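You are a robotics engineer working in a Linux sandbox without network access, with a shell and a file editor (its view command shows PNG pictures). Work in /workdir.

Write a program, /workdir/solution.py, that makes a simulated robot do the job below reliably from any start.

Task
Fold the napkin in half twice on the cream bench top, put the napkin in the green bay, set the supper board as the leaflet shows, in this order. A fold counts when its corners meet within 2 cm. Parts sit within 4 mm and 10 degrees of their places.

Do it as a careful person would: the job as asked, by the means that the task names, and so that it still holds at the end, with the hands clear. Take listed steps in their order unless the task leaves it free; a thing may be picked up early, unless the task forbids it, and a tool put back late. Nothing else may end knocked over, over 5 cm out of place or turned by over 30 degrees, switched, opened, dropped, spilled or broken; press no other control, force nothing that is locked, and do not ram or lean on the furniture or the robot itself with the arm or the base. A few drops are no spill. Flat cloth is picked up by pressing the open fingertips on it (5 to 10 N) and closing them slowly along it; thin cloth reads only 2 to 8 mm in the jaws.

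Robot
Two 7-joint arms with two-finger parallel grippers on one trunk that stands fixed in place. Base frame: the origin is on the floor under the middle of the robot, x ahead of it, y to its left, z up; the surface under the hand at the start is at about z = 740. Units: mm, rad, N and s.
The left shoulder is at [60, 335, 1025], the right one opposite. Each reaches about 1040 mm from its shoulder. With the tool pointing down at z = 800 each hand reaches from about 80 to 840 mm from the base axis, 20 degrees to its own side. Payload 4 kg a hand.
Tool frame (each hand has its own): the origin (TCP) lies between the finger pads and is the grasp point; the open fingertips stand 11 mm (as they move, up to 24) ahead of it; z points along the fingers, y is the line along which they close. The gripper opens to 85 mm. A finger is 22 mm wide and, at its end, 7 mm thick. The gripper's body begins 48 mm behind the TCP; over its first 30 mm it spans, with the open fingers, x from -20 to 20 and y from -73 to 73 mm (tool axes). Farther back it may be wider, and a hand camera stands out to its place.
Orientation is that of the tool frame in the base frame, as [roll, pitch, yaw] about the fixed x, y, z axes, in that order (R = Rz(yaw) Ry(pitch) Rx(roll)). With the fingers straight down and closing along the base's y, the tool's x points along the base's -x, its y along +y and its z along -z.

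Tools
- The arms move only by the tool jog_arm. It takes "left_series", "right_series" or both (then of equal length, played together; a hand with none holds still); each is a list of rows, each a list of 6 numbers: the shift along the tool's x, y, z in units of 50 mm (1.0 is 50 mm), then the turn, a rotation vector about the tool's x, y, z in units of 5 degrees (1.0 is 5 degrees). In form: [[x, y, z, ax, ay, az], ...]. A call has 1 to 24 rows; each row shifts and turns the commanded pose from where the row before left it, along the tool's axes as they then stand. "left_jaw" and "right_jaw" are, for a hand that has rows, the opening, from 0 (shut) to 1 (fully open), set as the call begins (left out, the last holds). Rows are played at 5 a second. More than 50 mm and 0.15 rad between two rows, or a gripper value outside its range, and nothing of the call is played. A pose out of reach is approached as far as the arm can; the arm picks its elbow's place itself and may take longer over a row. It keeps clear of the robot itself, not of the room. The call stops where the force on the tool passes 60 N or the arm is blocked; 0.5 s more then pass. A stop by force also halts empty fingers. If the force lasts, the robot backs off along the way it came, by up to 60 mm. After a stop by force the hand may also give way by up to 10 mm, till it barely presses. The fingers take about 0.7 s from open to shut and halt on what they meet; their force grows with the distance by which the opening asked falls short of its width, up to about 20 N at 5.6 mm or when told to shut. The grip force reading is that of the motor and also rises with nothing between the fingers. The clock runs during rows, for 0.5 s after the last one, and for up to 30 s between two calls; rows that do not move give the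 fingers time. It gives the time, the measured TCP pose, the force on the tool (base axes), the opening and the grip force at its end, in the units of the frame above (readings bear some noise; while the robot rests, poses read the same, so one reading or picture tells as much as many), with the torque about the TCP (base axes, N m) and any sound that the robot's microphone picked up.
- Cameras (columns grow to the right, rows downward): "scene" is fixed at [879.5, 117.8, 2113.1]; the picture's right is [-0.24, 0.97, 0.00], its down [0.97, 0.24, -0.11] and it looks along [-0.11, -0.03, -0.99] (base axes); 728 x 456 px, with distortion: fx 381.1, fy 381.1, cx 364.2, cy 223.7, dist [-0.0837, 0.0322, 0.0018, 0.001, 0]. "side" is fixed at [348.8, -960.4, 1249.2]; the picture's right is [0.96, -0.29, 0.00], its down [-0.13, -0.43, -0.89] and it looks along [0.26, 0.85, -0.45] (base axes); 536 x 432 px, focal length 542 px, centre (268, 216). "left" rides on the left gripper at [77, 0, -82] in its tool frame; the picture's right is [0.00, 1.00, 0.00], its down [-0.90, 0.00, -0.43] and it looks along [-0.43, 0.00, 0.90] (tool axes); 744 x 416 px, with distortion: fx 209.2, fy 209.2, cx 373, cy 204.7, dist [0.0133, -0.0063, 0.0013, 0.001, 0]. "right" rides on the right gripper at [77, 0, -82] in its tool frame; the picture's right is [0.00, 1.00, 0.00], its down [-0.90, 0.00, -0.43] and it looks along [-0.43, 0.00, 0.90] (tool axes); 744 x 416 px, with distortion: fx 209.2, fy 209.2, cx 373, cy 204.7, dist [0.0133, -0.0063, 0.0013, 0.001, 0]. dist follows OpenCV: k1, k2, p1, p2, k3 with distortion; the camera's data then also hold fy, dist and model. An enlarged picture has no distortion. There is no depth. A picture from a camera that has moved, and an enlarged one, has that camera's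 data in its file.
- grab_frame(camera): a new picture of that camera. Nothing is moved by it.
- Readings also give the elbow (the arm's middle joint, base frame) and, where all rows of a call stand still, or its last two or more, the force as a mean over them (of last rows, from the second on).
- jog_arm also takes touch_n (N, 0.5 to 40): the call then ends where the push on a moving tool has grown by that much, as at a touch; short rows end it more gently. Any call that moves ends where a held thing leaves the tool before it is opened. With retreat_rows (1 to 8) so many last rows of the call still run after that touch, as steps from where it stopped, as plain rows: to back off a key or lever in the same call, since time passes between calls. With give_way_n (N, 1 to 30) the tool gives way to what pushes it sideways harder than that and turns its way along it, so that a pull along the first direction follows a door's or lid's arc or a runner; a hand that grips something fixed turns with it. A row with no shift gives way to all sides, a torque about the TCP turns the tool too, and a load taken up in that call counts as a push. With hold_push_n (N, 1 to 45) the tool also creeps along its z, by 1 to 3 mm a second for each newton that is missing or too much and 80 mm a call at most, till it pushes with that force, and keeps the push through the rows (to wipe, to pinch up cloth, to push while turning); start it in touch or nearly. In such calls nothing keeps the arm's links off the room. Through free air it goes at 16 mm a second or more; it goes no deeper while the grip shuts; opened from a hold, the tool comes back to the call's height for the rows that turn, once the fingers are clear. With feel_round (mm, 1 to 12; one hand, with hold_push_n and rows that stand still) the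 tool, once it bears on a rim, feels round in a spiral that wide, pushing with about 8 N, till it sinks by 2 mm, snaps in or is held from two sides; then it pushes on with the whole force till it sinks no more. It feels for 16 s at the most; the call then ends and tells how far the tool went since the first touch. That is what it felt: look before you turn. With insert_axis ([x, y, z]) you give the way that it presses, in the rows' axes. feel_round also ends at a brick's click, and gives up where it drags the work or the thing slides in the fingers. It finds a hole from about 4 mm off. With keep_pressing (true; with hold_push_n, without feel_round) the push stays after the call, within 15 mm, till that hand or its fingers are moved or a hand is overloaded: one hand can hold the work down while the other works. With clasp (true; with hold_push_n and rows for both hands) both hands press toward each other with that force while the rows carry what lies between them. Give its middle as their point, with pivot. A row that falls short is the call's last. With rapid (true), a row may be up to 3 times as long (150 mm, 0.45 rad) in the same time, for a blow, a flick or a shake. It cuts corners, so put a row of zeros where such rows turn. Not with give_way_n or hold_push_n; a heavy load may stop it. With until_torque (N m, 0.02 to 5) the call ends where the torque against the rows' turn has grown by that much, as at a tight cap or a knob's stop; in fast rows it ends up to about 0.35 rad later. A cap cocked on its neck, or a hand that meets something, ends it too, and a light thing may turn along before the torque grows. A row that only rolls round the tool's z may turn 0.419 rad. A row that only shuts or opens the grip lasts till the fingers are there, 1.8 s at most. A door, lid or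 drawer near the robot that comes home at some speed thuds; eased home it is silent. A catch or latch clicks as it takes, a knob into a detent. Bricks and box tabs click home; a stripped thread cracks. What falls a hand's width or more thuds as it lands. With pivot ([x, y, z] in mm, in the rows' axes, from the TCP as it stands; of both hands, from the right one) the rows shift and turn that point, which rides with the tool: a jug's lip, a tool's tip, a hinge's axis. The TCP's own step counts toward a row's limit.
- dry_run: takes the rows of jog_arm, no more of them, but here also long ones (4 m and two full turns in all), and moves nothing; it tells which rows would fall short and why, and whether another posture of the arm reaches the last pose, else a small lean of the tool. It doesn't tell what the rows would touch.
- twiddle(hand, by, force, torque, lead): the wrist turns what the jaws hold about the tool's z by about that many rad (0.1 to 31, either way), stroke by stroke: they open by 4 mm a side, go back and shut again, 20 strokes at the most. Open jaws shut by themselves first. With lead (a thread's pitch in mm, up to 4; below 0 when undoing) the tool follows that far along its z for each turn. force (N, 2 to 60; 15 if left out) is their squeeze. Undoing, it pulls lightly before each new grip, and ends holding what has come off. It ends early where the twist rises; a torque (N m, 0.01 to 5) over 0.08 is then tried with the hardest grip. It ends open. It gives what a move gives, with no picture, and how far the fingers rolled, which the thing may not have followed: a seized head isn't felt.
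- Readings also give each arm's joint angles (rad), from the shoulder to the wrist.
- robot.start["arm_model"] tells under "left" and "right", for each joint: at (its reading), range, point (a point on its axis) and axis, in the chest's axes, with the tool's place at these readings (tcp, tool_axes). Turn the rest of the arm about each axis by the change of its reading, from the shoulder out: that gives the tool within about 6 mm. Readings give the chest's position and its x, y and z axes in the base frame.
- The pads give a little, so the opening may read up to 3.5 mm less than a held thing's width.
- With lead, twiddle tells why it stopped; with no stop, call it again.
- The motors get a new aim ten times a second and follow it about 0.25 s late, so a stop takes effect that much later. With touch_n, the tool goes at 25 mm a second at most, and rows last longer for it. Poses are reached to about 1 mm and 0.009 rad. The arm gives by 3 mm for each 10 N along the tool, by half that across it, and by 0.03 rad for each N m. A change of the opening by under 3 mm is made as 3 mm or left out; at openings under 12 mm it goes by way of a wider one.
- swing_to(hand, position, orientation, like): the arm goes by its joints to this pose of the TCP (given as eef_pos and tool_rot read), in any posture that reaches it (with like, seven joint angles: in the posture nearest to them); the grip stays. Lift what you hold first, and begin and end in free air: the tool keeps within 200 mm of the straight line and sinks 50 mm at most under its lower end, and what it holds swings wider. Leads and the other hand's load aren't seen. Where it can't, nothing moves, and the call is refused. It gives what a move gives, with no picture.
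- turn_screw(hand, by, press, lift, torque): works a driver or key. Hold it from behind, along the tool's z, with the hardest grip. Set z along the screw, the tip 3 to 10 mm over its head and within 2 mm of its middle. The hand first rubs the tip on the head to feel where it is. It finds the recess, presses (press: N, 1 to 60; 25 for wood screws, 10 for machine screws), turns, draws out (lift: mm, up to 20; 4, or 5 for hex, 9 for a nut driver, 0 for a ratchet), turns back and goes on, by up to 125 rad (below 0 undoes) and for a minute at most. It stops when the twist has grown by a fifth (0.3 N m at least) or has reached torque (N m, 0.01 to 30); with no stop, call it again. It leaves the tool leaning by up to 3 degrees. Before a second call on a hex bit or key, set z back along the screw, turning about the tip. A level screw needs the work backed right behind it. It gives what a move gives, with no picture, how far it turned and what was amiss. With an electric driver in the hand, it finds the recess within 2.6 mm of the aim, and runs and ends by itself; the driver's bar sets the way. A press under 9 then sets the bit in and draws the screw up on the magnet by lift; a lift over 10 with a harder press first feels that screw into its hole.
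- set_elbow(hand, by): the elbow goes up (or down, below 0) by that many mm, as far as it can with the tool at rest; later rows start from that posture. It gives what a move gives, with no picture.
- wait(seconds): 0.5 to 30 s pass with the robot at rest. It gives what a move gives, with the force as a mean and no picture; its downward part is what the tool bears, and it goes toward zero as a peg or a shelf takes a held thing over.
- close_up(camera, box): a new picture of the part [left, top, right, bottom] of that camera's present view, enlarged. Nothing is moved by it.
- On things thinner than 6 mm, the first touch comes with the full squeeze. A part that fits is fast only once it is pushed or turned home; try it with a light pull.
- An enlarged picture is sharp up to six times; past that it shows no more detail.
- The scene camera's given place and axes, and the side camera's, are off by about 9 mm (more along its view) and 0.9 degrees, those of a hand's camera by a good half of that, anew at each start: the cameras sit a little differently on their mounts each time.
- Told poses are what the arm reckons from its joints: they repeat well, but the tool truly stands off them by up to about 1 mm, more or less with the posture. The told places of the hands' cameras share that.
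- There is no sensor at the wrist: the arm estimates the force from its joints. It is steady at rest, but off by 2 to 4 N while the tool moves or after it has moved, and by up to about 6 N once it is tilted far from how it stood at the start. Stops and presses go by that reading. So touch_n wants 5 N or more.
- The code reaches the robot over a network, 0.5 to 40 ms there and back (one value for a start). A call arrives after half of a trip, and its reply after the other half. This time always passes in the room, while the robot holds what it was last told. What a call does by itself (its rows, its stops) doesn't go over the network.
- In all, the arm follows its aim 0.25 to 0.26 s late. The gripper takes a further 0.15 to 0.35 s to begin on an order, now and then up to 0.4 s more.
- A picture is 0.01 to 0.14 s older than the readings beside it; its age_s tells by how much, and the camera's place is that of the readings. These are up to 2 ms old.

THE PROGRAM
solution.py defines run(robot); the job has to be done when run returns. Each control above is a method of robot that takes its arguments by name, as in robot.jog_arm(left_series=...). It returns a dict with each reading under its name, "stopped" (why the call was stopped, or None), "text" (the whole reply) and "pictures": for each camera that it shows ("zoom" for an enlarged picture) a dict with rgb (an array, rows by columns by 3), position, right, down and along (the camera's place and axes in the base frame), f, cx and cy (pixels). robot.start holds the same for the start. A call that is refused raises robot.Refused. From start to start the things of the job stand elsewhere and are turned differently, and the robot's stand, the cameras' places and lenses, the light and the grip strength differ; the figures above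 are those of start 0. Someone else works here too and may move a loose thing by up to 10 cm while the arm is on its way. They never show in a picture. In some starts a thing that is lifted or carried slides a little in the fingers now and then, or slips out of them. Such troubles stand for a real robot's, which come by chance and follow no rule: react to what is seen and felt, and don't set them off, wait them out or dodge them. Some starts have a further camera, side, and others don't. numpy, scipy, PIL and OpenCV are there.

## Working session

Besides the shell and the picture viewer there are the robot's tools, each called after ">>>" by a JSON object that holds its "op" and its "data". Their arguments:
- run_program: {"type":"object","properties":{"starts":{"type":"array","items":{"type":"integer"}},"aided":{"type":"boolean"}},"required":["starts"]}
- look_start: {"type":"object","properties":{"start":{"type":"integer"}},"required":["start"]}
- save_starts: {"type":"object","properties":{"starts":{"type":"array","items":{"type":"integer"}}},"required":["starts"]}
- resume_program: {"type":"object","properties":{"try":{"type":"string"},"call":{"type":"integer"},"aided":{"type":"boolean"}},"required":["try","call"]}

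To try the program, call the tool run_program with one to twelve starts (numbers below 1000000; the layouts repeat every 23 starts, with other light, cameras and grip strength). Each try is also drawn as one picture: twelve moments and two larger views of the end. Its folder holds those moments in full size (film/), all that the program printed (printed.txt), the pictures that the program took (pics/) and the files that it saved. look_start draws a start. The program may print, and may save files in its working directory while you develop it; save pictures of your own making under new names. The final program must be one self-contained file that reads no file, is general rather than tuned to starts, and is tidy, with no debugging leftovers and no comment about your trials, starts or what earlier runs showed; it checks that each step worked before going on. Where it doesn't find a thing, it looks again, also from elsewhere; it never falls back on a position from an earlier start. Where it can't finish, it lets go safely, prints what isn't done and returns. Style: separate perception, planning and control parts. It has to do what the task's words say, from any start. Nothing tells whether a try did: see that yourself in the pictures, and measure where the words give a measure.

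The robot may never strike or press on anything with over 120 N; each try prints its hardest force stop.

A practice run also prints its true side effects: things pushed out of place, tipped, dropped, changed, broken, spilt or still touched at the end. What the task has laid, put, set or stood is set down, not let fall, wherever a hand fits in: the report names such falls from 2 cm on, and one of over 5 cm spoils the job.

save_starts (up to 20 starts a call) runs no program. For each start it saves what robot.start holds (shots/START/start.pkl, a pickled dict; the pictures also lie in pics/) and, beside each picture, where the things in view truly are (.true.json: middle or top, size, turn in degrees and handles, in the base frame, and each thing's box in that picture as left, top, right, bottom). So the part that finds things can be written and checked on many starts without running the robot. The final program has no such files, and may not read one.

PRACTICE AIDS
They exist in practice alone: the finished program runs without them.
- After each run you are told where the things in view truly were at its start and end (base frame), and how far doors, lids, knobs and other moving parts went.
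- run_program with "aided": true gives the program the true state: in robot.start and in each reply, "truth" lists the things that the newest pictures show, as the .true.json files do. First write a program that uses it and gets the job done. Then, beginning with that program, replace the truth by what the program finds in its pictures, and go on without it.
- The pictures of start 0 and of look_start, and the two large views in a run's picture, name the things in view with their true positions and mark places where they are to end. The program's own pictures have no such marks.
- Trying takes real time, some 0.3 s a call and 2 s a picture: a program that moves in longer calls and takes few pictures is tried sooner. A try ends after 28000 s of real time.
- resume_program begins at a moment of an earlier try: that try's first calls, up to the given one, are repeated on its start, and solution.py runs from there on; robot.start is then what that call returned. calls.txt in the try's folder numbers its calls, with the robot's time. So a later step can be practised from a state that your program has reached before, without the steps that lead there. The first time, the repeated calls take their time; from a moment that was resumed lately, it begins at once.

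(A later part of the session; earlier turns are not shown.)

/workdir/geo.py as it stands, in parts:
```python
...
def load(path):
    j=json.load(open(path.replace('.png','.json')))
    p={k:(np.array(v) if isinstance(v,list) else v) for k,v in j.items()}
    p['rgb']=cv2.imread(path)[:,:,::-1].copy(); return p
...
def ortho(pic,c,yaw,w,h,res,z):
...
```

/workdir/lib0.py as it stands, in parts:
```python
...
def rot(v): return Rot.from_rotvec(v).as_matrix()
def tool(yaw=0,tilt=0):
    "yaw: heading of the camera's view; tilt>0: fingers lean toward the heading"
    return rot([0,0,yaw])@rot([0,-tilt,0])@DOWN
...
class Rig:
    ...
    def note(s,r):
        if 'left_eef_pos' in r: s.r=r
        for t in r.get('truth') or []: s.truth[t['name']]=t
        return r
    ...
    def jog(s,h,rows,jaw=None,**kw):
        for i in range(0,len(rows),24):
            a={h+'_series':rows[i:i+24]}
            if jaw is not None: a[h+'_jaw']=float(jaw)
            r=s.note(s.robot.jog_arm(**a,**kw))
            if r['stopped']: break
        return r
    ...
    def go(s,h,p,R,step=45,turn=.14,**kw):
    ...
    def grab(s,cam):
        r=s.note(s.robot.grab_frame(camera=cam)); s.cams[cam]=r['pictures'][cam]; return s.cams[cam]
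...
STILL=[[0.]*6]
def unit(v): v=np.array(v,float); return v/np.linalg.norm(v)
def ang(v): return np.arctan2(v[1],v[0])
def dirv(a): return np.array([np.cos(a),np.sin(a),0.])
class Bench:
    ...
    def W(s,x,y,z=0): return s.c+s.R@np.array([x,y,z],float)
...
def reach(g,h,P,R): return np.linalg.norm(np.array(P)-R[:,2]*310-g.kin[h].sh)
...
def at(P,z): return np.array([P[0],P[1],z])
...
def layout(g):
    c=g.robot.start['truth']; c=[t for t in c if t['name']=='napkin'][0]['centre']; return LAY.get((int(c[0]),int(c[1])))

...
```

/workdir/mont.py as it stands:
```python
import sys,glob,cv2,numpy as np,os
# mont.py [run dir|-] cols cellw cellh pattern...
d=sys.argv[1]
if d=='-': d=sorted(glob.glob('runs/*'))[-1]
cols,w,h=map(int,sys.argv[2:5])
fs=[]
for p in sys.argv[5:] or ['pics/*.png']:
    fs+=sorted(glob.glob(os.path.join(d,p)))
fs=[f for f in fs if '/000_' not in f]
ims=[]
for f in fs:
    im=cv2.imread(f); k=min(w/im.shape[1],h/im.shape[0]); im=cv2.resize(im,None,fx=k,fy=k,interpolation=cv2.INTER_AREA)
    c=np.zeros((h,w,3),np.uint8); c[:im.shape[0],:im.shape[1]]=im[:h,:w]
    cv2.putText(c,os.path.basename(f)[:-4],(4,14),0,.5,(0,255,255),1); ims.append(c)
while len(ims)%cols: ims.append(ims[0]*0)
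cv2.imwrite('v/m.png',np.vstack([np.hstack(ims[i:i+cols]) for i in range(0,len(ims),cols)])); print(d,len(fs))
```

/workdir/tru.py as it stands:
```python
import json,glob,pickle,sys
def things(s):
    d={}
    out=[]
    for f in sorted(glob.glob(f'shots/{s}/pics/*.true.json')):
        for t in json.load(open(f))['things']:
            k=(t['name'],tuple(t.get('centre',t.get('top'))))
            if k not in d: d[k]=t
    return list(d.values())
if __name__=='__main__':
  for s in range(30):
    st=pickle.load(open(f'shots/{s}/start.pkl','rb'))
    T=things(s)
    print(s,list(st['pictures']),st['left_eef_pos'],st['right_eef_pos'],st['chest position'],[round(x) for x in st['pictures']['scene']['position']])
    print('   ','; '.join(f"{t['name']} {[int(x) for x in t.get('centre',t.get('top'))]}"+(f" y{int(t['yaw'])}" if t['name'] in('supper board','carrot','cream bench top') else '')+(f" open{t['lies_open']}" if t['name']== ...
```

```bash
cd /workdir; cat runs/024_start0/pics/005_zoom.json; python3 -c "
import cv2;print(cv2.imread('runs/024_start0/pics/005_zoom.png').shape)"; python3 tru.py | cut -c1-700 | head -48
```

```text
{"position": [583.8, 462.7, 1199.1], "right": [0.2357, -0.9718, 0.0017], "down": [-0.9718, -0.2357, 0.01], "along": [-0.0093, -0.004, -1.0], "f": 319.6, "cx": 375.3, "cy": 316.8, "age_s": 0.124}(417, 744, 3)
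0 ['scene', 'right', 'left', 'side'] [485.6, 243.4, 1032.0] [512.3, -182.0, 1007.8] [-0.0, -0.2, 1024.9] [880, 118, 2113]
    candle [641, -319, 766]; candle holder [556, 103, 757]; candle rest [555, -290, 748]; candle ring [579, 197, 744]; carrot [768, -303, 749] y20; clementine [570, 15, 760]; cream bench top [840, 130, 740] y-90; green bay [730, 60, 752]; milk bottle [681, -400, 786]; mince pie [563, -109, 751]; mince pie [565, -211, 751]; napkin [689, 391, 754] open0.35; supper board [730, -40, 753] y-90
1 ['scene', 'right', 'left', 'side'] [356.7, 478.4, 997.2] [375.1, 34.0, 1043.2] [-0.1, -0.0, 1024.9] [810, 618, 2079]
    candle [658, 185, 766]; candle holder [438, 373, 757]; candle rest [668, 117, 748]; candle ring [358, 395, 744]; carrot [764, 202, 749] y40; clementine [485, 300, 760]; cream bench top [573, 615, 740] y-45; green bay [545, 488, 752]; milk bottle [797, 117, 786]; mince pie [543, 239, 751]; mince pie [587, 159, 751]; napkin [280, 704, 754] open0.36; supper board [615, 417, 753] y-45
2 ['scene', 'right', 'left', 'side'] [501.9, 207.5, 1050.6] [480.6, -254.5, 1077.4] [0.1, -0.1, 1024.8] [362, -140, 2048]
    candle [594, -491, 766]; candle holder [545, -58, 757]; candle rest [555, -390, 748]; candle ring [688, 112, 744]; carrot [694, -386, 749] y-1; clementine [576, 104, 760]; cream bench top [840, 30, 740] y-90; green bay [730, -40, 752]; milk bottle [766, -468, 786]; mince pie [565, -148, 751]; mince pie [569, -241, 751]; napkin [653, 288, 755] open0.32; supper board [730, -140, 753] y-90
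3 ['scene', 'right', 'left', 'side'] [438.6, 138.6, 1076.0] [488.9, -237.5, 1057.5] [0.1, 0.1, 1024.8] [634, -391, 2059]
    candle [657, -518, 766]; candle holder [565, 82, 757]; candle rest [555, -440, 748]; candle ring [580, -13, 744]; carrot [715, -464, 749] y7; clementine [542, -185, 760]; cream bench top [840, -20, 740] y-90; green bay [730, -90, 752]; milk bottle [767, -539, 786]; mince pie [561, -258, 751]; mince pie [555, -371, 751]; napkin [642, 238, 754] open0.36; supper board [730, -190, 753] y-90
4 ['scene', 'right', 'left', 'side'] [534.4, 97.3, 979.7] [441.1, -317.1, 1059.7] [-0.2, -0.1, 1024.8] [759, 421, 2036]
    candle [512, -244, 766]; candle holder [546, -121, 757]; candle rest [555, -440, 748]; candle ring [676, 72, 744]; carrot [679, -455, 749] y-15; clementine [573, -230, 760]; cream bench top [840, -20, 740] y-90; green bay [730, -90, 752]; milk bottle [618, -532, 786]; mince pie [575, 68, 751]; mince pie [839, -514, 751]; napkin [659, 286, 753] open0.4; supper board [730, -190, 753] y-90
5 ['scene', 'right', 'left', 'side'] [451.5, -88.2, 1087.6] [69.0, -805.5, 1045.0] [0.1, -0.0, 1024.7] [394, -194, 2058]
    candle [243, -671, 766]; candle holder [401, -449, 757]; candle rest [152, -704, 748]; candle ring [484, -370, 744]; carrot [304, -891, 749] y-49; clementine [351, -497, 760]; cream bench top [651, -608, 740] y-135; green bay [523, -580, 752]; milk bottle [167, -833, 786]; mince pie [269, -593, 751]; mince pie [109, -776, 751]; napkin [753, -354, 755] open0.36
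6 ['scene', 'right', 'left', 'side'] [484.8, 246.0, 1070.0] [440.3, -134.1, 1075.3] [0.1, 0.1, 1024.9] [386, 383, 2041]
    candle [594, -136, 766]; candle holder [575, 221, 757]; candle rest [555, -290, 748]; candle ring [549, 19, 744]; carrot [648, -315, 749] y-11; clementine [559, -67, 760]; cream bench top [840, 130, 740] y-90; green bay [730, 60, 752]; milk bottle [773, -344, 786]; mince pie [558, -204, 751]; mince pie [630, -401, 751]; napkin [654, 384, 755] open0.34; supper board [730, -40, 753] y-90
7 ['scene', 'right', 'left', 'side'] [449.3, 97.8, 1044.2] [473.8, -267.3, 1070.3] [0.2, -0.1, 1024.7] [893, -305, 2089]
    candle [855, -500, 766]; candle holder [524, -99, 757]; candle rest [555, -490, 748]; candle ring [570, -35, 744]; carrot [712, -516, 749] y-10; clementine [558, -193, 760]; cream bench top [840, -70, 740] y-90; green bay [730, -140, 752]; milk bottle [568, -401, 786]; mince pie [568, -293, 751]; mince pie [590, -588, 751]; napkin [649, 192, 755] open0.37; supper board [730, -240, 753] y-90
8 ['scene', 'right', 'left', 'side'] [543.7, 318.7, 987.3] [449.7, -96.1, 1081.8] [-0.1, -0.0, 1024.9] [884, -61, 2098]
    candle [595, 33, 766]; candle holder [557, 162, 757]; candle rest [555, -290, 748]; candle ring [528, 69, 744]; carrot [674, -282, 749] y-3; clementine [516, -15, 760]; cream bench top [840, 130, 740] y-90; green bay [730, 60, 752]; milk bottle [545, -205, 786]; mince pie [545, -128, 751]; mince pie [637, -373, 751]; napkin [660, 403, 755] open0.37; supper board [730, -40, 753] y-90
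9 ['scene', 'right', 'left', 'side'] [503.4, 204.5, 1011.3] [427.8, -168.0, 1072.8] [0.0, -0.1, 1024.8] [885, -21, 2104]
    candle [843, -342, 766]; candle holder [544, 67, 757]; candle rest [555, -290, 748]; candle ring [605, 215, 744]; carrot [681, -294, 749] y10; clementine [568, -17, 760]; cream bench top [840, 130, 740] y-90; green bay [730, 60, 752]; milk bottle [576, -398, 786]; mince pie [576, -121, 751]; mince pie [695, -391, 751]; napkin [692, 393, 757] open0.32; supper board [730, -40, 753] y-90
10 ['scene', 'right', 'left', 'side'] [500.1, 212.2, 989.4] [414.5, -198.9, 1081.3] [-0.1, -0.1, 1024.8] [848, -101, 2110]
    candle [839, -455, 766]; candle holder [562, -15, 757]; candle rest [555, -390, 748]; candle ring [534, 66, 744]; carrot [667, -416, 749] y-1; clementine [575, -113, 760]; cream bench top [840, 30, 740] y-90; green bay [762, -252, 752]; milk bottle [644, -483, 786]; mince pie [586, -213, 751]; mince pie [574, -307, 751]; napkin [674, 239, 755] open0.35
11 ['scene', 'right', 'left', 'side'] [420.3, 186.9, 1082.5] [474.3, -266.0, 1083.4] [-0.0, -0.0, 1025.1] [908, 102, 2108]
    candle [772, -388, 766]; candle holder [582, -57, 757]; candle rest [555, -390, 748]; candle ring [560, 22, 744]; carrot [710, -460, 749] y9; clementine [544, -134, 760]; cream bench top [840, 30, 740] y-90; green bay [730, -40, 752]; milk bottle [604, -476, 786]; mince pie [569, -215, 751]; mince pie [552, -315, 751]; napkin [694, 276, 755] open0.33; supper board [730, -140, 753] y-90
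12 ['scene', 'right', 'left', 'side'] [518.6, 161.3, 1040.1] [426.6, -171.2, 1058.7] [-0.0, -0.1, 1024.7] [412, -184, 2058]
    candle [800, -379, 766]; candle holder [542, -38, 757]; candle rest [555, -390, 748]; candle ring [537, 49, 744]; carrot [656, -388, 749] y1; clementine [566, -192, 760]; cream bench top [840, 30, 740] y-90; green bay [730, -40, 752]; milk bottle [887, -368, 786]; mince pie [614, -462, 751]; mince pie [557, -276, 751]; napkin [661, 313, 756] open0.32; supper board [730, -140, 753] y-90
13 ['scene', 'right', 'left', 'side'] [453.9, 72.7, 1032.4] [485.0, -245.7, 1051.4] [-0.2, 0.2, 1024.8] [633, 134, 2107]
    candle [574, -266, 766]; candle holder [526, -106, 757]; candle rest [555, -440, 748]; candle ring [516, 31, 744]; carrot [649, -446, 749] y-3; clementine [568, -190, 760]; cream bench top [840, -20, 740] y-90; green bay [730, -90, 752]; milk bottle [762, -494, 786]; mince pie [555, -358, 751]; mince pie [650, -544, 751]; napkin [662, 179, 755] open0.36; supper board [730, -190, 753] y-90
14 ['scene', 'right', 'left', 'side'] [513.1, 179.2, 991.2] [296.5, -582.0, 1072.0] [-0.0, -0.2, 1024.8] [335, -2, 2061]
    candle [859, -392, 766]; candle holder [554, -31, 757]; candle ring [519, 95, 744]; carrot [756, -383, 749] y-1; clementine [560, -184, 760]; cream bench top [840, 30, 740] y-90; green bay [730, -40, 752]; milk bottle [871, -485, 786]; mince pie [750, -488, 751]; mince pie [547, -307, 751]; napkin [694, 251, 756] open0.36
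15 ['scene', 'right', 'left', 'side'] [455.6, 296.4, 1036.5] [520.5, -157.1, 1005.9] [0.1, -0.0, 1024.9] [928, -315, 2021]
    candle [511, -29, 766]; candle holder [581, 87, 757]; candle rest [555, -290, 748]; candle ring [562, 232, 744]; carrot [727, -264, 749] y0; clementine [540, -89, 760]; cream bench top [840, 130, 740] y-90; green bay [739, -119, 752]; milk bottle [865, -383, 786]; mince pie [696, -371, 751]; mince pie [575, -176, 751]; napkin [678, 380, 755] open0.35; supper board [748, -19, 753] y85
16 ['scene', 'right', 'left', 'side'] [432.3, 157.2, 1054.4] [491.9, -231.3, 986.3] [0.0, 0.2, 1024.9] [959, -332, 2044]
    candle [573, -398, 766]; candle holder [572, 5, 757]; candle rest [597, -418, 748]; candle ring [577, 83, 744]; carrot [697, -406, 749] y31; clementine [555, -91, 760]; cream bench top [840, 30, 740] y-90; green bay [730, -40, 752]; milk bottle [809, -423, 786]; mince pie [566, -188, 751]; mince pie [564, -297, 751]; napkin [653, 305, 755] open0.34; supper board [730, -140, 753] y-90
17 ['scene', 'right', 'left', 'side'] [513.0, 178.5, 1023.1] [356.4, -698.4, 999.0] [0.1, 0.0, 1024.9] [623, -221, 2138]
    candle [552, -322, 766]; candle holder [565, -53, 757]; candle rest [555, -440, 748]; candle ring [542, -196, 744]; carrot [662, -458, 749] y9; clementine [572, 39, 760]; cream bench top [840, -20, 740] y-90; green bay [730, -90, 752]; milk bottle [884, -475, 786]; mince pie [616, -540, 751]; mince pie [782, -507, 751]; napkin [644, 260, 755] open0.33
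18 ['scene', 'right', 'left', 'side'] [452.9, 77.9, 1054.1] [560.5, -326.3, 996.9] [-0.0, -0.2, 1024.7] [889, -419, 2060]
    candle [610, -549, 766]; candle holder [545, -153, 757]; candle rest [555, -490, 748]; candle ring [545, 40, 744]; carrot [656, -494, 749] y1; clementine [553, -233, 760]; cream bench top [840, -70, 740] y-90; green bay [730, -140, 752]; milk bottle [878, -549, 786]; mince pie [537, -352, 751]; mince pie [782, -513, 751]; napkin [682, 228, 756] open0.33; supper board [730, -240, 753] y-90
19 ['scene', 'right', 'left', 'side'] [453.0, -74.7, 1087.1] [69.1, -805.0, 1022.4] [0.2, 0.0, 1024.8] [308, -88, 2025]
    candle [335, -950, 766]; candle holder [387, -404, 757]; candle rest [117, -668, 748]; candle ring [519, -333, 744]; carrot [244, -808, 749] y-32; clementine [302, -497, 760]; cream bench top [615, -573, 740] y-135; green bay [488, -544, 752]; milk bottle [234, -914, 786]; mince pie [97, -780, 751]; mince pie [205, -598, 751]; napkin [673, -253, 755] open0.33
20 ['scene', 'right', 'left', 'side'] [387.2, 529.0, 1016.3] [374.6, 34.6, 1071.3] [0.0, -0.0, 1024.7] [219, 226, 2044]
    candle [716, 117, 766]; candle holder [394, 418, 757]; candle rest [633, 152, 748]; candle ring [382, 347, 744]; carrot [766, 202, 749] y48; clementine [457, 303, 760]; cream bench top [538, 650, 740] y-45; green bay [509, 523, 752]; milk bottle [853, 280, 786]; mince pie [801, 138, 751]; mince pie [539, 239, 751]; napkin [271, 755, 755] open0.34; supper board [580, 452, 753] y-45
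21 ['scene', 'right', 'left', 'side'] [446.1, 110.4, 1050.9] [324.5, -725.4, 993.0] [-0.0, -0.1, 1024.5] [305, -243, 2059]
    candle [887, -391, 766]; candle holder [547, -152, 757]; candle rest [555, -490, 748]; candle ring [546, -76, 744]; carrot [679, -498, 749] y-3; clementine [540, -244, 760]; cream bench top [840, -70, 740] y-90; green bay [730, -140, 752]; milk bottle [652, -563, 786]; mince pie [570, -354, 751]; mince pie [782, -590, 751]; napkin [695, 137, 754] open0.34
22 ['scene', 'right', 'left', 'side'] [445.7, 113.2, 1054.4] [481.8, -250.8, 993.3] [-0.0, -0.2, 1024.8] [846, 44, 2117]
    candle [886, -457, 766]; candle holder [546, 18, 757]; candle rest [555, -390, 748]; candle ring [577, 118, 744]; carrot [708, -403, 749] y-2; clementine [564, -260, 760]; cream bench top [840, 30, 740] y-90; green bay [730, -40, 752]; milk bottle [807, -398, 786]; mince pie [555, -170, 751]; mince pie [547, -462, 751]; napkin [679, 279, 755] open0.32; supper board [730, -140, 753] y-90
23 ['scene', 'right', 'left', 'side'] [496.0, 222.2, 1047.8] [519.2, -157.7, 998.4] [-0.2, 0.0, 1024.8] [747, 316, 2107]
    candle [641, -319, 766]; candle holder [556, 103, 757]; candle rest [555, -290, 748]; candle ring [579, 197, 744]; carrot [768, -303, 749] y20; clementine [570, 15, 760]; cream bench top [840, 130, 740] y-90; green bay [730, 60, 752]; milk bottle [681, -400, 786]; mince pie [563, -109, 751]; mince pie [565, -211, 751]; napkin [689, 391, 754] open0.35; supper board [730, -40, 753] y-90
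```

```bash
cd /workdir; cp exp.py exp_fold2.py; cat > exp.py <<'EOF'
def run(robot):
    g=Rig(robot); B=Bench(g.truth['cream bench top']); h='right'
    TT=[]
    def view(c,H,yaw,tilt,box):
        R=tool(yaw,tilt); al=R@[-.43,0,.9]; al/=np.linalg.norm(al); cam=np.array(c)-al*H; p=cam-R@[77,0,-82]
        print(reach(g,h,p,R)); g.go(h,p,R,jaw=1); g.jog(h,STILL*1)
        r=g.note(robot.close_up(camera=h,box=box)); return r
    bay=np.array(g.truth['green bay']['top']); bd=np.array(g.truth['supper board']['centre']) if 'supper board' in g.truth else B.W(-110,-170,13)
    c=bd+(bd-bay); c[2]=755; a=ang(c-g.kin[h].sh)
    view(bd,400,a+np.pi,-.44,[230,125,516,285])
    view(c,250,a+np.pi,-.44,[230,105,516,305])
    view(c,250,a+np.pi,0,[230,105,516,305])
    view(c,250,a+np.pi/2,0,[230,105,516,305])
    for t in robot.start['truth']:
        if t['name'] in('mince pie','carrot','candle','candle ring','candle holder','clementine','milk bottle','candle rest'):
            c=np.array(t['centre']); a=ang(c-g.kin[h].sh)
            view(c,260,a+np.pi,-.1,[311,160,435,250])
    g.grab(h)
EOF
sh mk.sh; cat mk.sh
```

```text
cat lib0.py exp.py > solution.py
```

>>> {"op": "run_program", "data": {"starts": [0,10], "aided": true}}

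```text
start 0: the program ran to its end; ended at 39 s after 40 calls; force stops 0; side effects: none; picture: runs/029_start0/film.png
truly, at the start (base frame, mm): napkin middle [689.0, 391.0, 754.0], its own corners [[719.0, 417.0, 740.0], [767.0, 352.0, 741.0], [667.0, 270.0, 744.0], [620.0, 516.0, 741.0]], 35% lying open; cream bench top top [840.0, 130.0, 740.0], turned -90.0 degrees; green bay top [730.0, 60.0, 752.0], turned -90.0 degrees; milk bottle middle [681.0, -400.0, 786.0], turned -165.0 degrees; candle holder middle [556.0, 103.0, 757.0], turned 154.0 degrees; clementine middle [570.0, 15.0, 760.0], turned -110.0 degrees; mince pie middle [563.0, -109.0, 751.0], turned -1.0 degrees; mince pie middle [565.0, -211.0, 751.0], turned -168.0 degrees; candle middle [641.0, -319.0, 766.0], turned 61.0 degrees; candle ring middle [579.0, 197.0, 744.0], turned -71.0 degrees; carrot middle [768.0, -303.0, 749.0], turned 20.0 degrees; candle rest middle [555.0, -290.0, 748.0], turned -90.0 degrees; supper board middle [730.0, -40.0, 753.0], turned -90.0 degrees
truly, at the end (base frame, mm): napkin middle [689.0, 391.0, 754.0], its own corners [[719.0, 417.0, 740.0], [767.0, 352.0, 741.0], [667.0, 270.0, 744.0], [620.0, 516.0, 741.0]], 35% lying open; cream bench top top [840.0, 130.0, 740.0], turned -90.0 degrees; green bay top [730.0, 60.0, 752.0], turned -90.0 degrees; milk bottle middle [681.0, -400.0, 786.0], turned -165.0 degrees; candle holder middle [556.0, 103.0, 757.0], turned 154.0 degrees; clementine middle [570.0, 15.0, 760.0], turned -110.0 degrees; mince pie middle [563.0, -109.0, 751.0], turned -1.0 degrees; mince pie middle [565.0, -211.0, 751.0], turned -168.0 degrees; candle middle [641.0, -319.0, 766.0], turned 61.0 degrees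; candle ring middle [579.0, 197.0, 744.0], turned -71.0 degrees; carrot middle [768.0, -303.0, 749.0], turned 20.0 degrees; candle rest middle [555.0, -290.0, 748.0], turned -90.0 degrees; supper board middle [730.0, -40.0, 753.0], turned -90.0 degrees
645.318582174421
555.2124923612513
752.4378799748798
  GO short 5.338935805101462 [0.29, 1.43, -0.09, -0.25, 0.1, 1.95, 0.02] [0.272, 1.295, -0.096, 0.059, 0.098, 1.754, 0.0] None
723.2877834204485
653.9492727661569
680.3305121062664
640.0675048112305
573.6262091332532
544.0352600165286
606.6116529490986
755.4821672378654
  GO short 22.007163901821798 [0.74, 1.18, -0.35, 0.38, 0.33, 1.49, -0.07] [0.77, 1.319, -0.312, 0.019, 0.311, 1.703, -0.003] None
723.3027233194924
521.4525176168655

start 10: the program ran to its end; ended at 42 s after 40 calls; force stops 0; side effects: none; picture: runs/029_start10/film.png
truly, at the start (base frame, mm): napkin middle [674.0, 239.0, 755.0], its own corners [[711.0, 274.0, 741.0], [757.0, 208.0, 752.0], [683.0, 139.0, 741.0], [564.0, 319.0, 741.0]], 35% lying open; cream bench top top [840.0, 30.0, 740.0], turned -90.0 degrees; green bay top [762.0, -252.0, 752.0], turned 93.0 degrees; milk bottle middle [644.0, -483.0, 786.0], turned -134.0 degrees; candle holder middle [562.0, -15.0, 757.0], turned -120.0 degrees; clementine middle [575.0, -113.0, 760.0], turned -84.0 degrees; mince pie middle [586.0, -213.0, 751.0], turned -72.0 degrees; mince pie middle [574.0, -307.0, 751.0], turned -66.0 degrees; candle middle [839.0, -455.0, 766.0], turned 6.0 degrees; candle ring middle [534.0, 66.0, 744.0], turned 114.0 degrees; carrot middle [667.0, -416.0, 749.0], turned -1.0 degrees; candle rest middle [555.0, -390.0, 748.0], turned -90.0 degrees
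truly, at the end (base frame, mm): napkin middle [674.0, 239.0, 755.0], its own corners [[711.0, 274.0, 741.0], [757.0, 208.0, 752.0], [683.0, 139.0, 741.0], [564.0, 319.0, 741.0]], 35% lying open; cream bench top top [840.0, 30.0, 740.0], turned -90.0 degrees; green bay top [762.0, -252.0, 752.0], turned 93.0 degrees; milk bottle middle [644.0, -483.0, 786.0], turned -134.0 degrees; candle holder middle [562.0, -15.0, 757.0], turned -120.0 degrees; clementine middle [575.0, -113.0, 760.0], turned -84.0 degrees; mince pie middle [586.0, -213.0, 751.0], turned -72.0 degrees; mince pie middle [574.0, -307.0, 751.0], turned -66.0 degrees; candle middle [839.0, -455.0, 766.0], turned 6.0 degrees; candle ring middle [534.0, 66.0, 744.0], turned 114.0 degrees; carrot middle [667.0, -416.0, 749.0], turned -1.0 degrees; candle rest middle [555.0, -390.0, 748.0], turned -90.0 degrees; supper board middle [756.0, -152.0, 753.0], turned 93.0 degrees
617.5183498896979
566.3142744015443
763.6337744644273
  GO short 8.01352116890876 [0.5, 1.51, -0.27, -0.44, 0.31, 2.02, 0.08] [0.433, 1.292, -0.175, 0.073, 0.168, 1.723, 0.005] None
734.4455342883216
635.1616552248549
618.1424636917633
586.7656287905138
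564.2969200440231
540.7454611454634
806.2253619738455
  GO short 74.77100327544186 [-0.17, 1.2, -0.28, 0.28, 0.26, 1.55, -0.03] [-0.129, 1.29, -0.244, 0.019, 0.239, 1.73, 0.021] None
638.334328319247
632.5064381601758
524.0840896425739
```

```bash
cd /workdir; ls runs/029_start0/pics/*.png; python3 mont.py runs/029_start0 2 744 520 'pics/00[1-9]_zoom.png' 'pics/01[0-3]_zoom.png'
```

```text
runs/029_start0/pics/000_left.png
runs/029_start0/pics/000_right.png
runs/029_start0/pics/000_scene.png
runs/029_start0/pics/000_side.png
runs/029_start0/pics/004_zoom.png
runs/029_start0/pics/007_zoom.png
runs/029_start0/pics/010_zoom.png
runs/029_start0/pics/014_zoom.png
runs/029_start0/pics/017_zoom.png
runs/029_start0/pics/021_zoom.png
runs/029_start0/pics/024_zoom.png
runs/029_start0/pics/027_zoom.png
runs/029_start0/pics/031_zoom.png
runs/029_start0/pics/034_zoom.png
runs/029_start0/pics/038_zoom.png
runs/029_start0/pics/041_zoom.png
runs/029_start0/pics/045_zoom.png
runs/029_start0/pics/046_right.png
runs/029_start0 3
```

View /workdir/v/m.png

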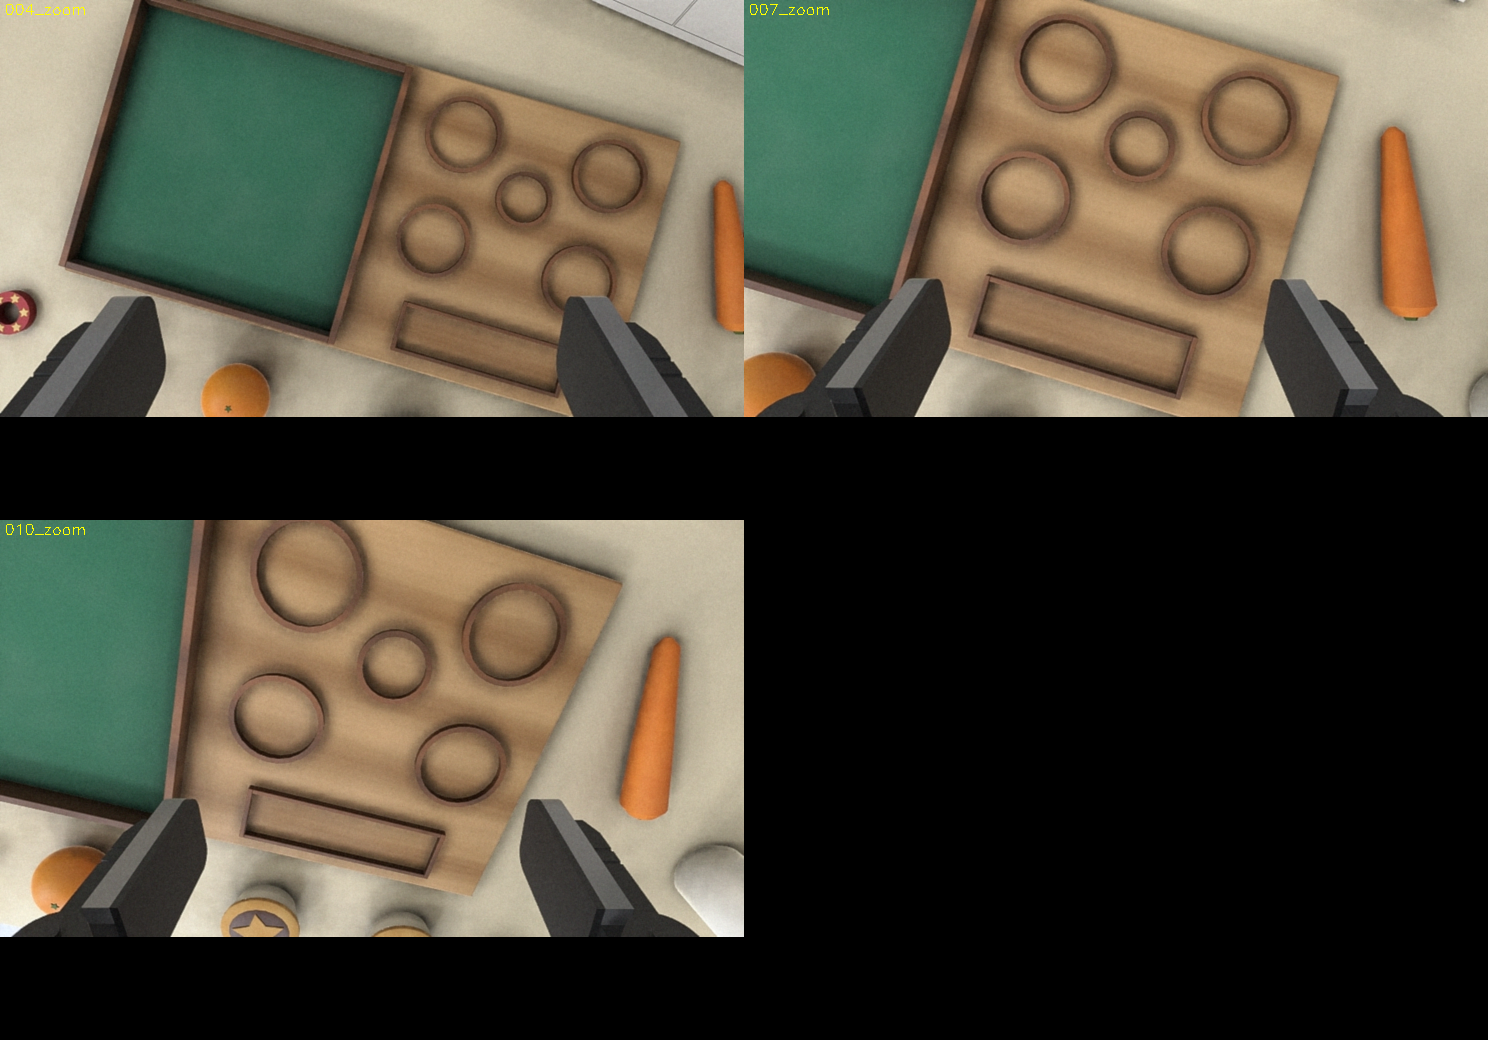

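```bash
cd /workdir; python3 mont.py runs/029_start0 3 520 292 'pics/01[7-9]_zoom.png' 'pics/0[2-4]*_zoom.png'
```

```text
runs/029_start0 9
```

View /workdir/v/m.png

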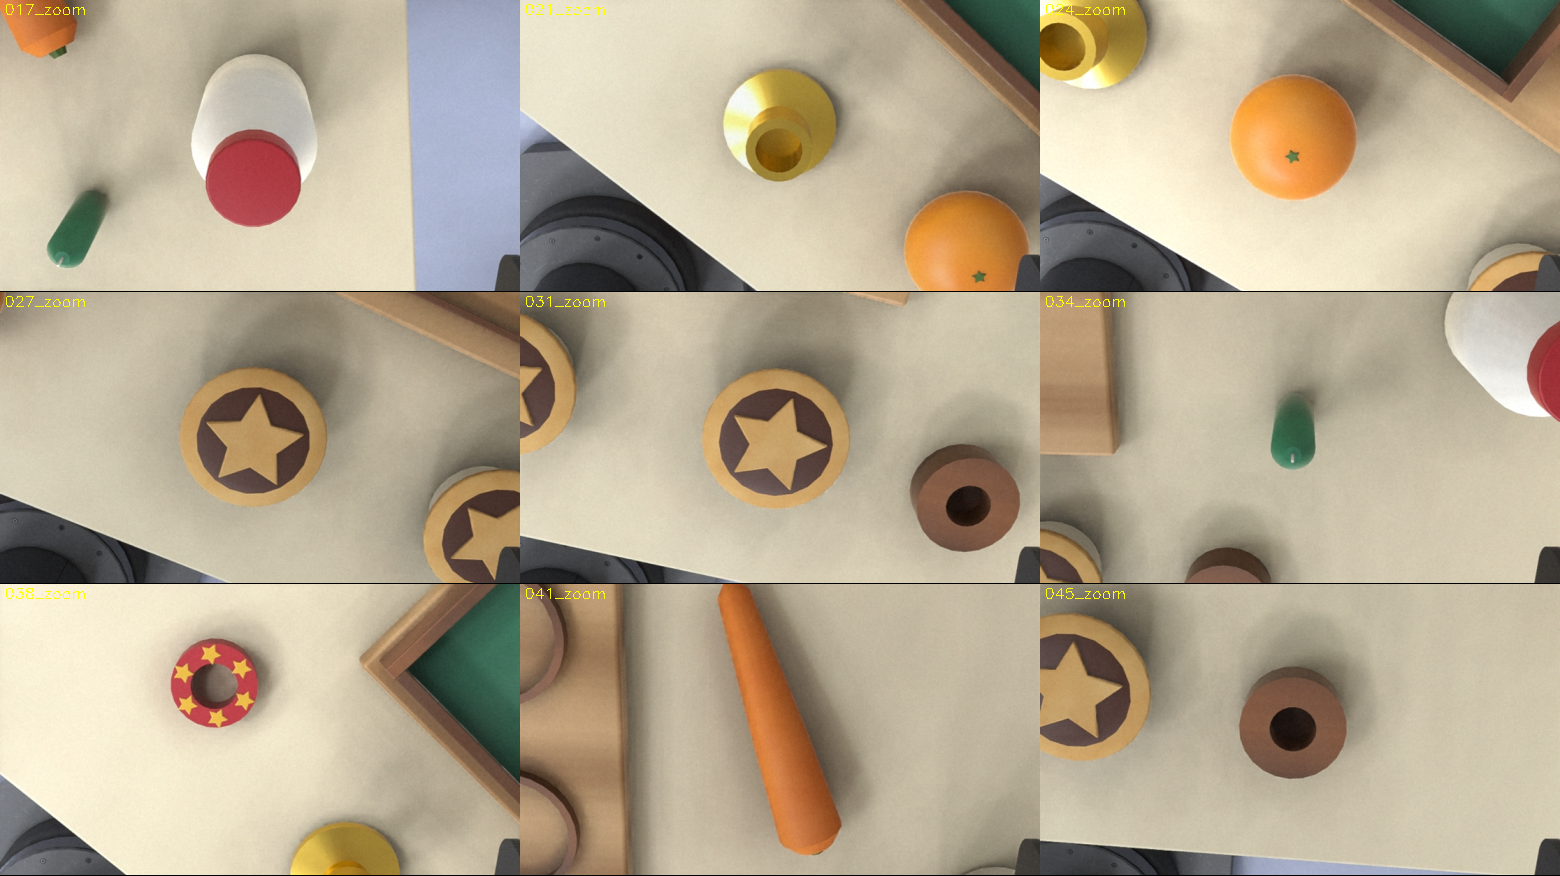

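```bash
cd /workdir; ls v pics | head -60; ls runs/001_start0/pics runs/002_start0/pics 2>/dev/null | grep png
```

```text
pics:

v:
l.png
l0.png
l10.png
m.png
m0.png
m1.png
n.png
```

View /workdir/v/l0.png

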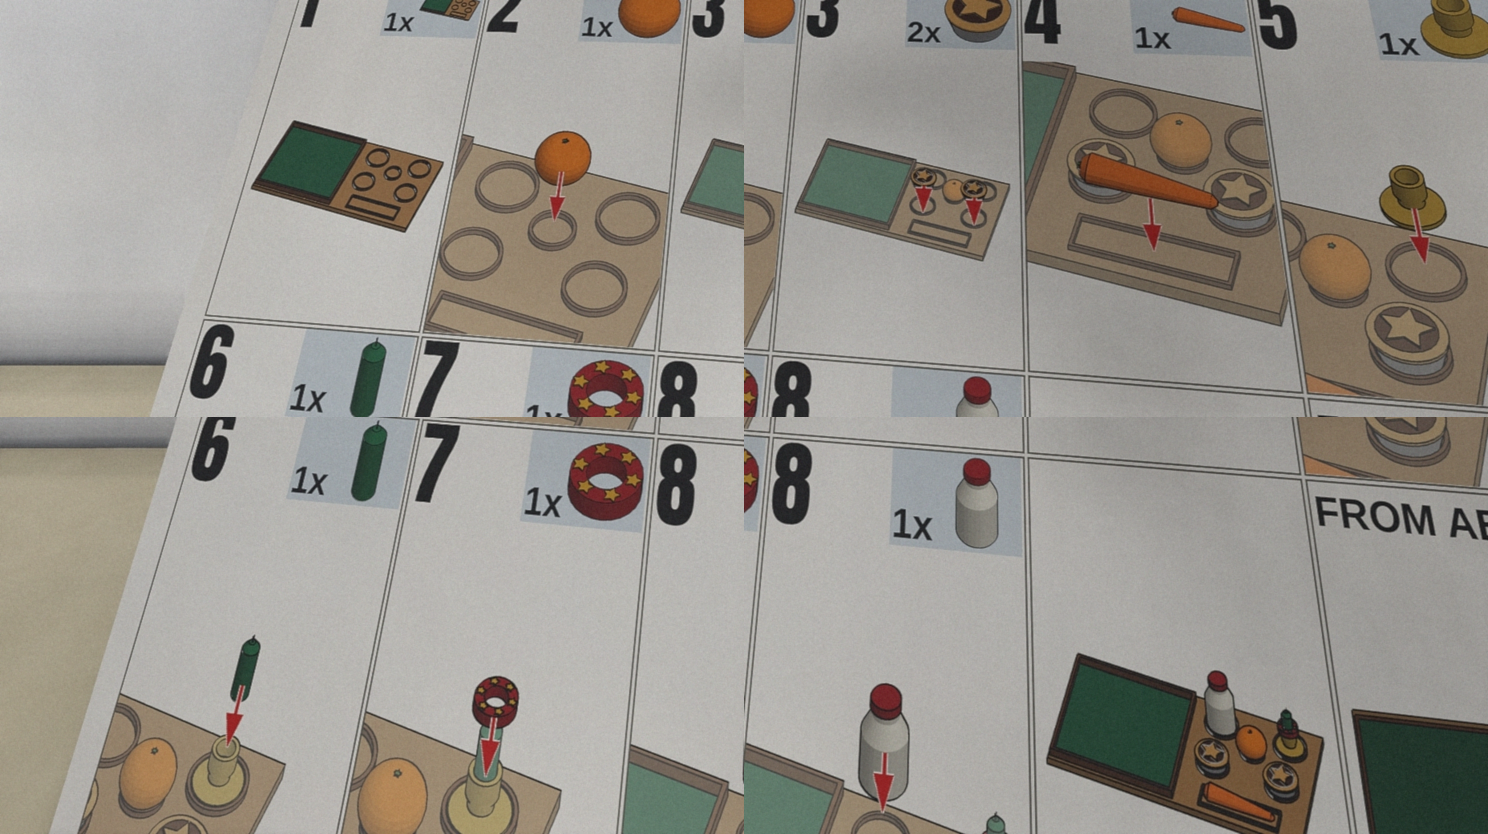

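```bash
cd /workdir; cat > t1.py <<'EOF'
from geo import *
ims=[]
for f in ('004','007','010','014'):
    p=load(f'runs/029_start0/pics/{f}_zoom.png'); print(p['position'],p['along'],p['f'])
    im,ff=ortho(p,[730,-140],0,260,260,.35,757)
    im=im[:,:,::-1].copy()
    for k in range(-120,121,20):
        a=ff([730+k,-140+130]); b=ff([730+k,-140-130]); cv2.line(im,a,(a[0]+12,a[1]),(0,0,255),1); cv2.putText(im,str(k),(a[0]+12,a[1]+4),0,.35,(0,0,255))
        a=ff([730+130,-140+k]); cv2.line(im,a,(a[0],a[1]+12),(0,0,255),1); cv2.putText(im,str(k),(a[0]-10,a[1]+22),0,.35,(0,0,255))
    ims.append(im)
cv2.imwrite('v/m.png',np.vstack([np.hstack(ims[:2]),np.hstack(ims[2:])]))
EOF
python3 t1.py
```

```text
[ 732.6  -40.4 1152.4] [-5.8e-03  1.0e-04 -1.0e+00] 546.3
[ 731.7 -139.5 1004.7] [-0.0077 -0.0024 -1.    ] 437.1
[ 825.5 -112.7  982. ] [-0.3851 -0.1142 -0.9158] 437.1
[ 760.1 -243.7  980.2] [-0.1194  0.4174 -0.9009] 437.1
```

View /workdir/v/m.png

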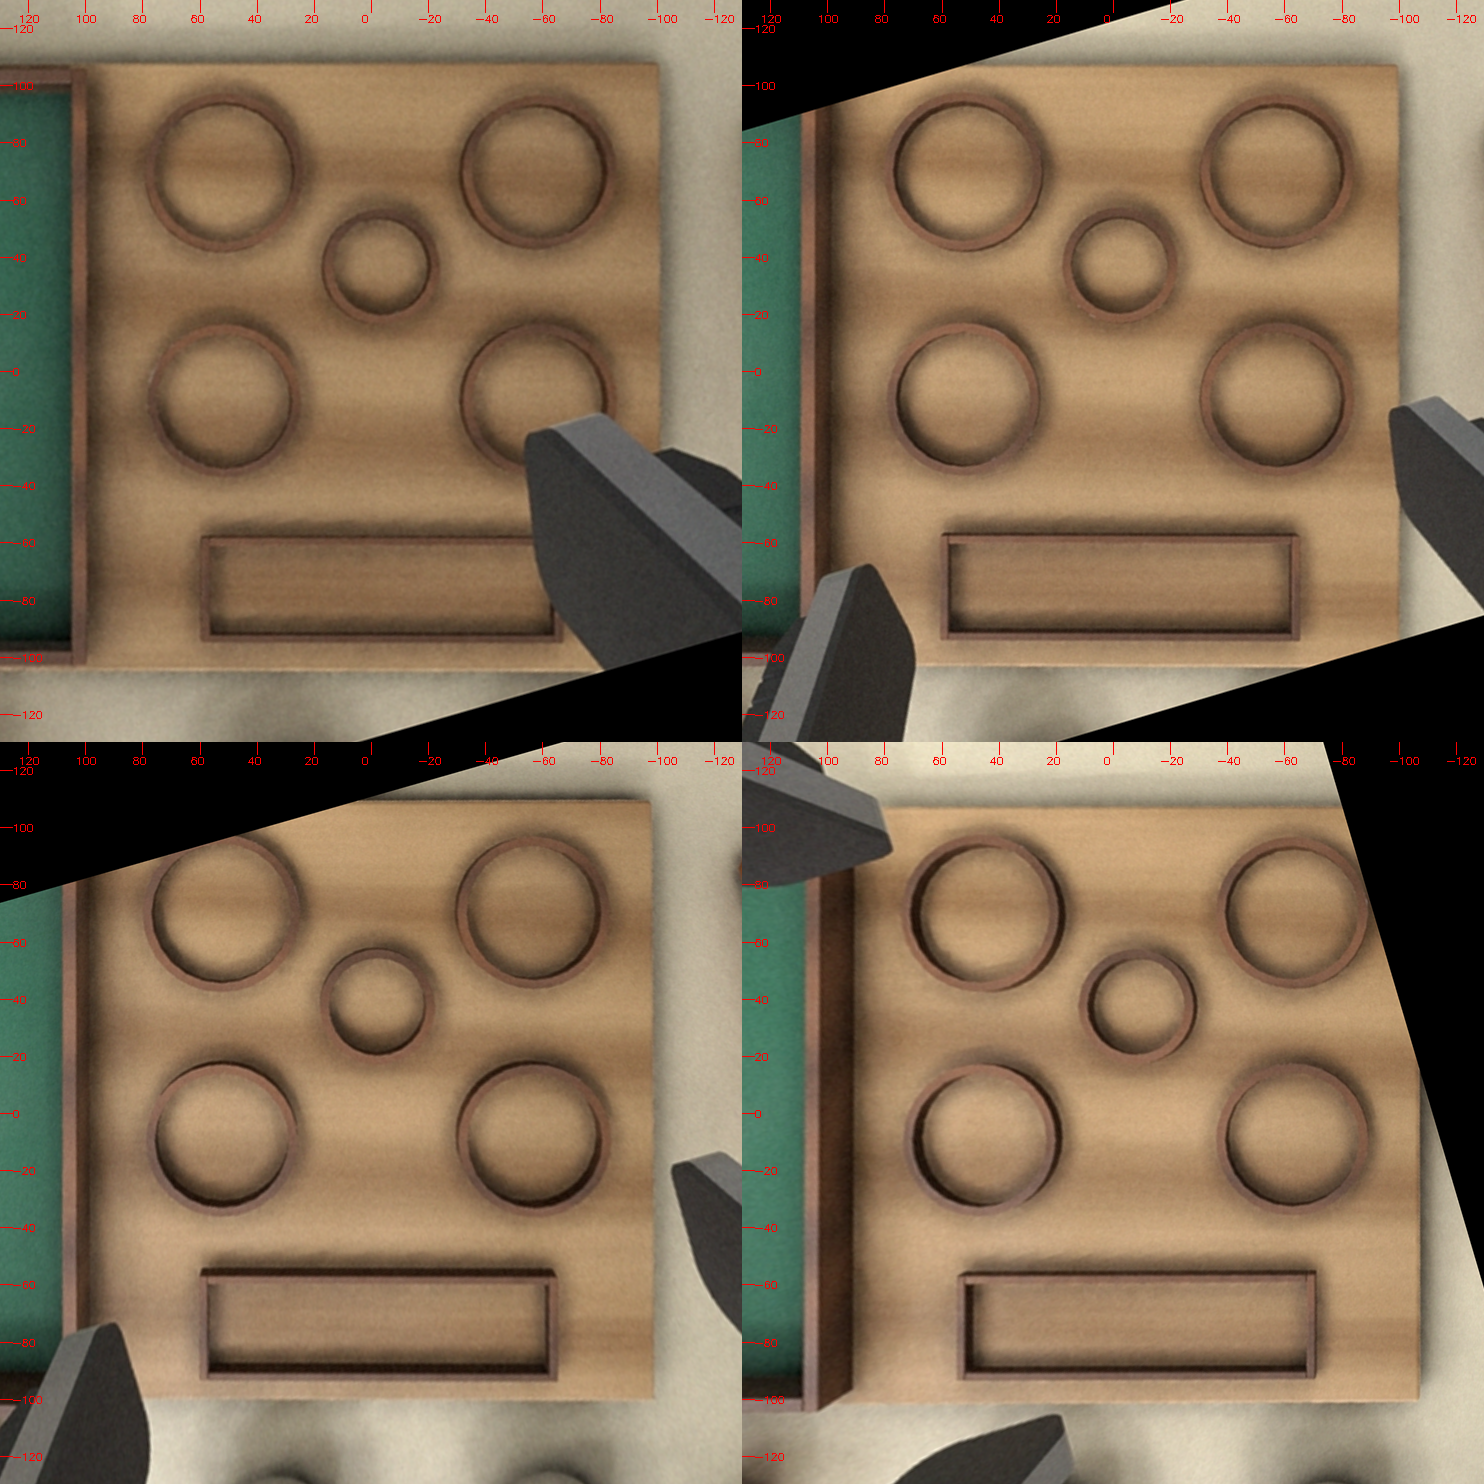

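```bash
cd /workdir
cat > exp.py <<'EOF'
def run(robot):
    g=Rig(robot); B=Bench(g.truth['cream bench top']); h='left' if B.yaw>.1 else 'right'
    k=layout(g)
    def view(c,H,yaw,tilt,box,jaw=1):
        while True:
            R=tool(yaw); out=unit(at(c-g.kin[h].sh,0)); R=rot(np.cross(out,[0,0,1.])*tilt)@R
            al=R@[-.43,0,.9]; al/=np.linalg.norm(al); cam=np.array(c)-al*H; p=cam-R@[77,0,-82]
            if reach(g,h,p,R)<712: break
            tilt+=.03
        g.go(h,p,R,jaw=jaw); g.jog(h,STILL*2)
        r=g.note(robot.close_up(camera=h,box=box)); LOG.append(dict(p=r[h+'_eef_pos'],r=r[h+'_tool_rot'],w=r[h+'_width'],h=h,truth=r['truth'])); return r
    LOG=[]
    bay=g.truth['green bay']; a0=np.radians(bay['yaw']); bd=np.array(bay['top'])+dirv(a0)*100
    c=bd+dirv(a0)*105; a=ang(c-g.kin[h].sh)
    box=[210,112,536,296]
    view(bd,400,a+np.pi,.44,box)
    view(c,260,a+np.pi,.25,box)
    view(c,260,a+np.pi+1.2,.1,box)
    view(c,260,a+np.pi-1.2,.1,box)
    view(c,200,a+np.pi,.3,box,.5)
    view(c,200,a+np.pi,.3,box,0)
    if k in(0,):
      g.go(h,[500,-200,1000],tool(0),jaw=1)
      for t in robot.start['truth']:
        if t['name'] in('mince pie','carrot','candle','candle ring','candle holder','clementine','milk bottle'):
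            c=np.array(t['centre']); a=ang(c-g.kin[h].sh)
            view(c,280,a,.62,[318,174,428,236])
    json.dump(LOG,open('log.json','w'))
EOF
sh mk.sh
```

```text
(no output)
```

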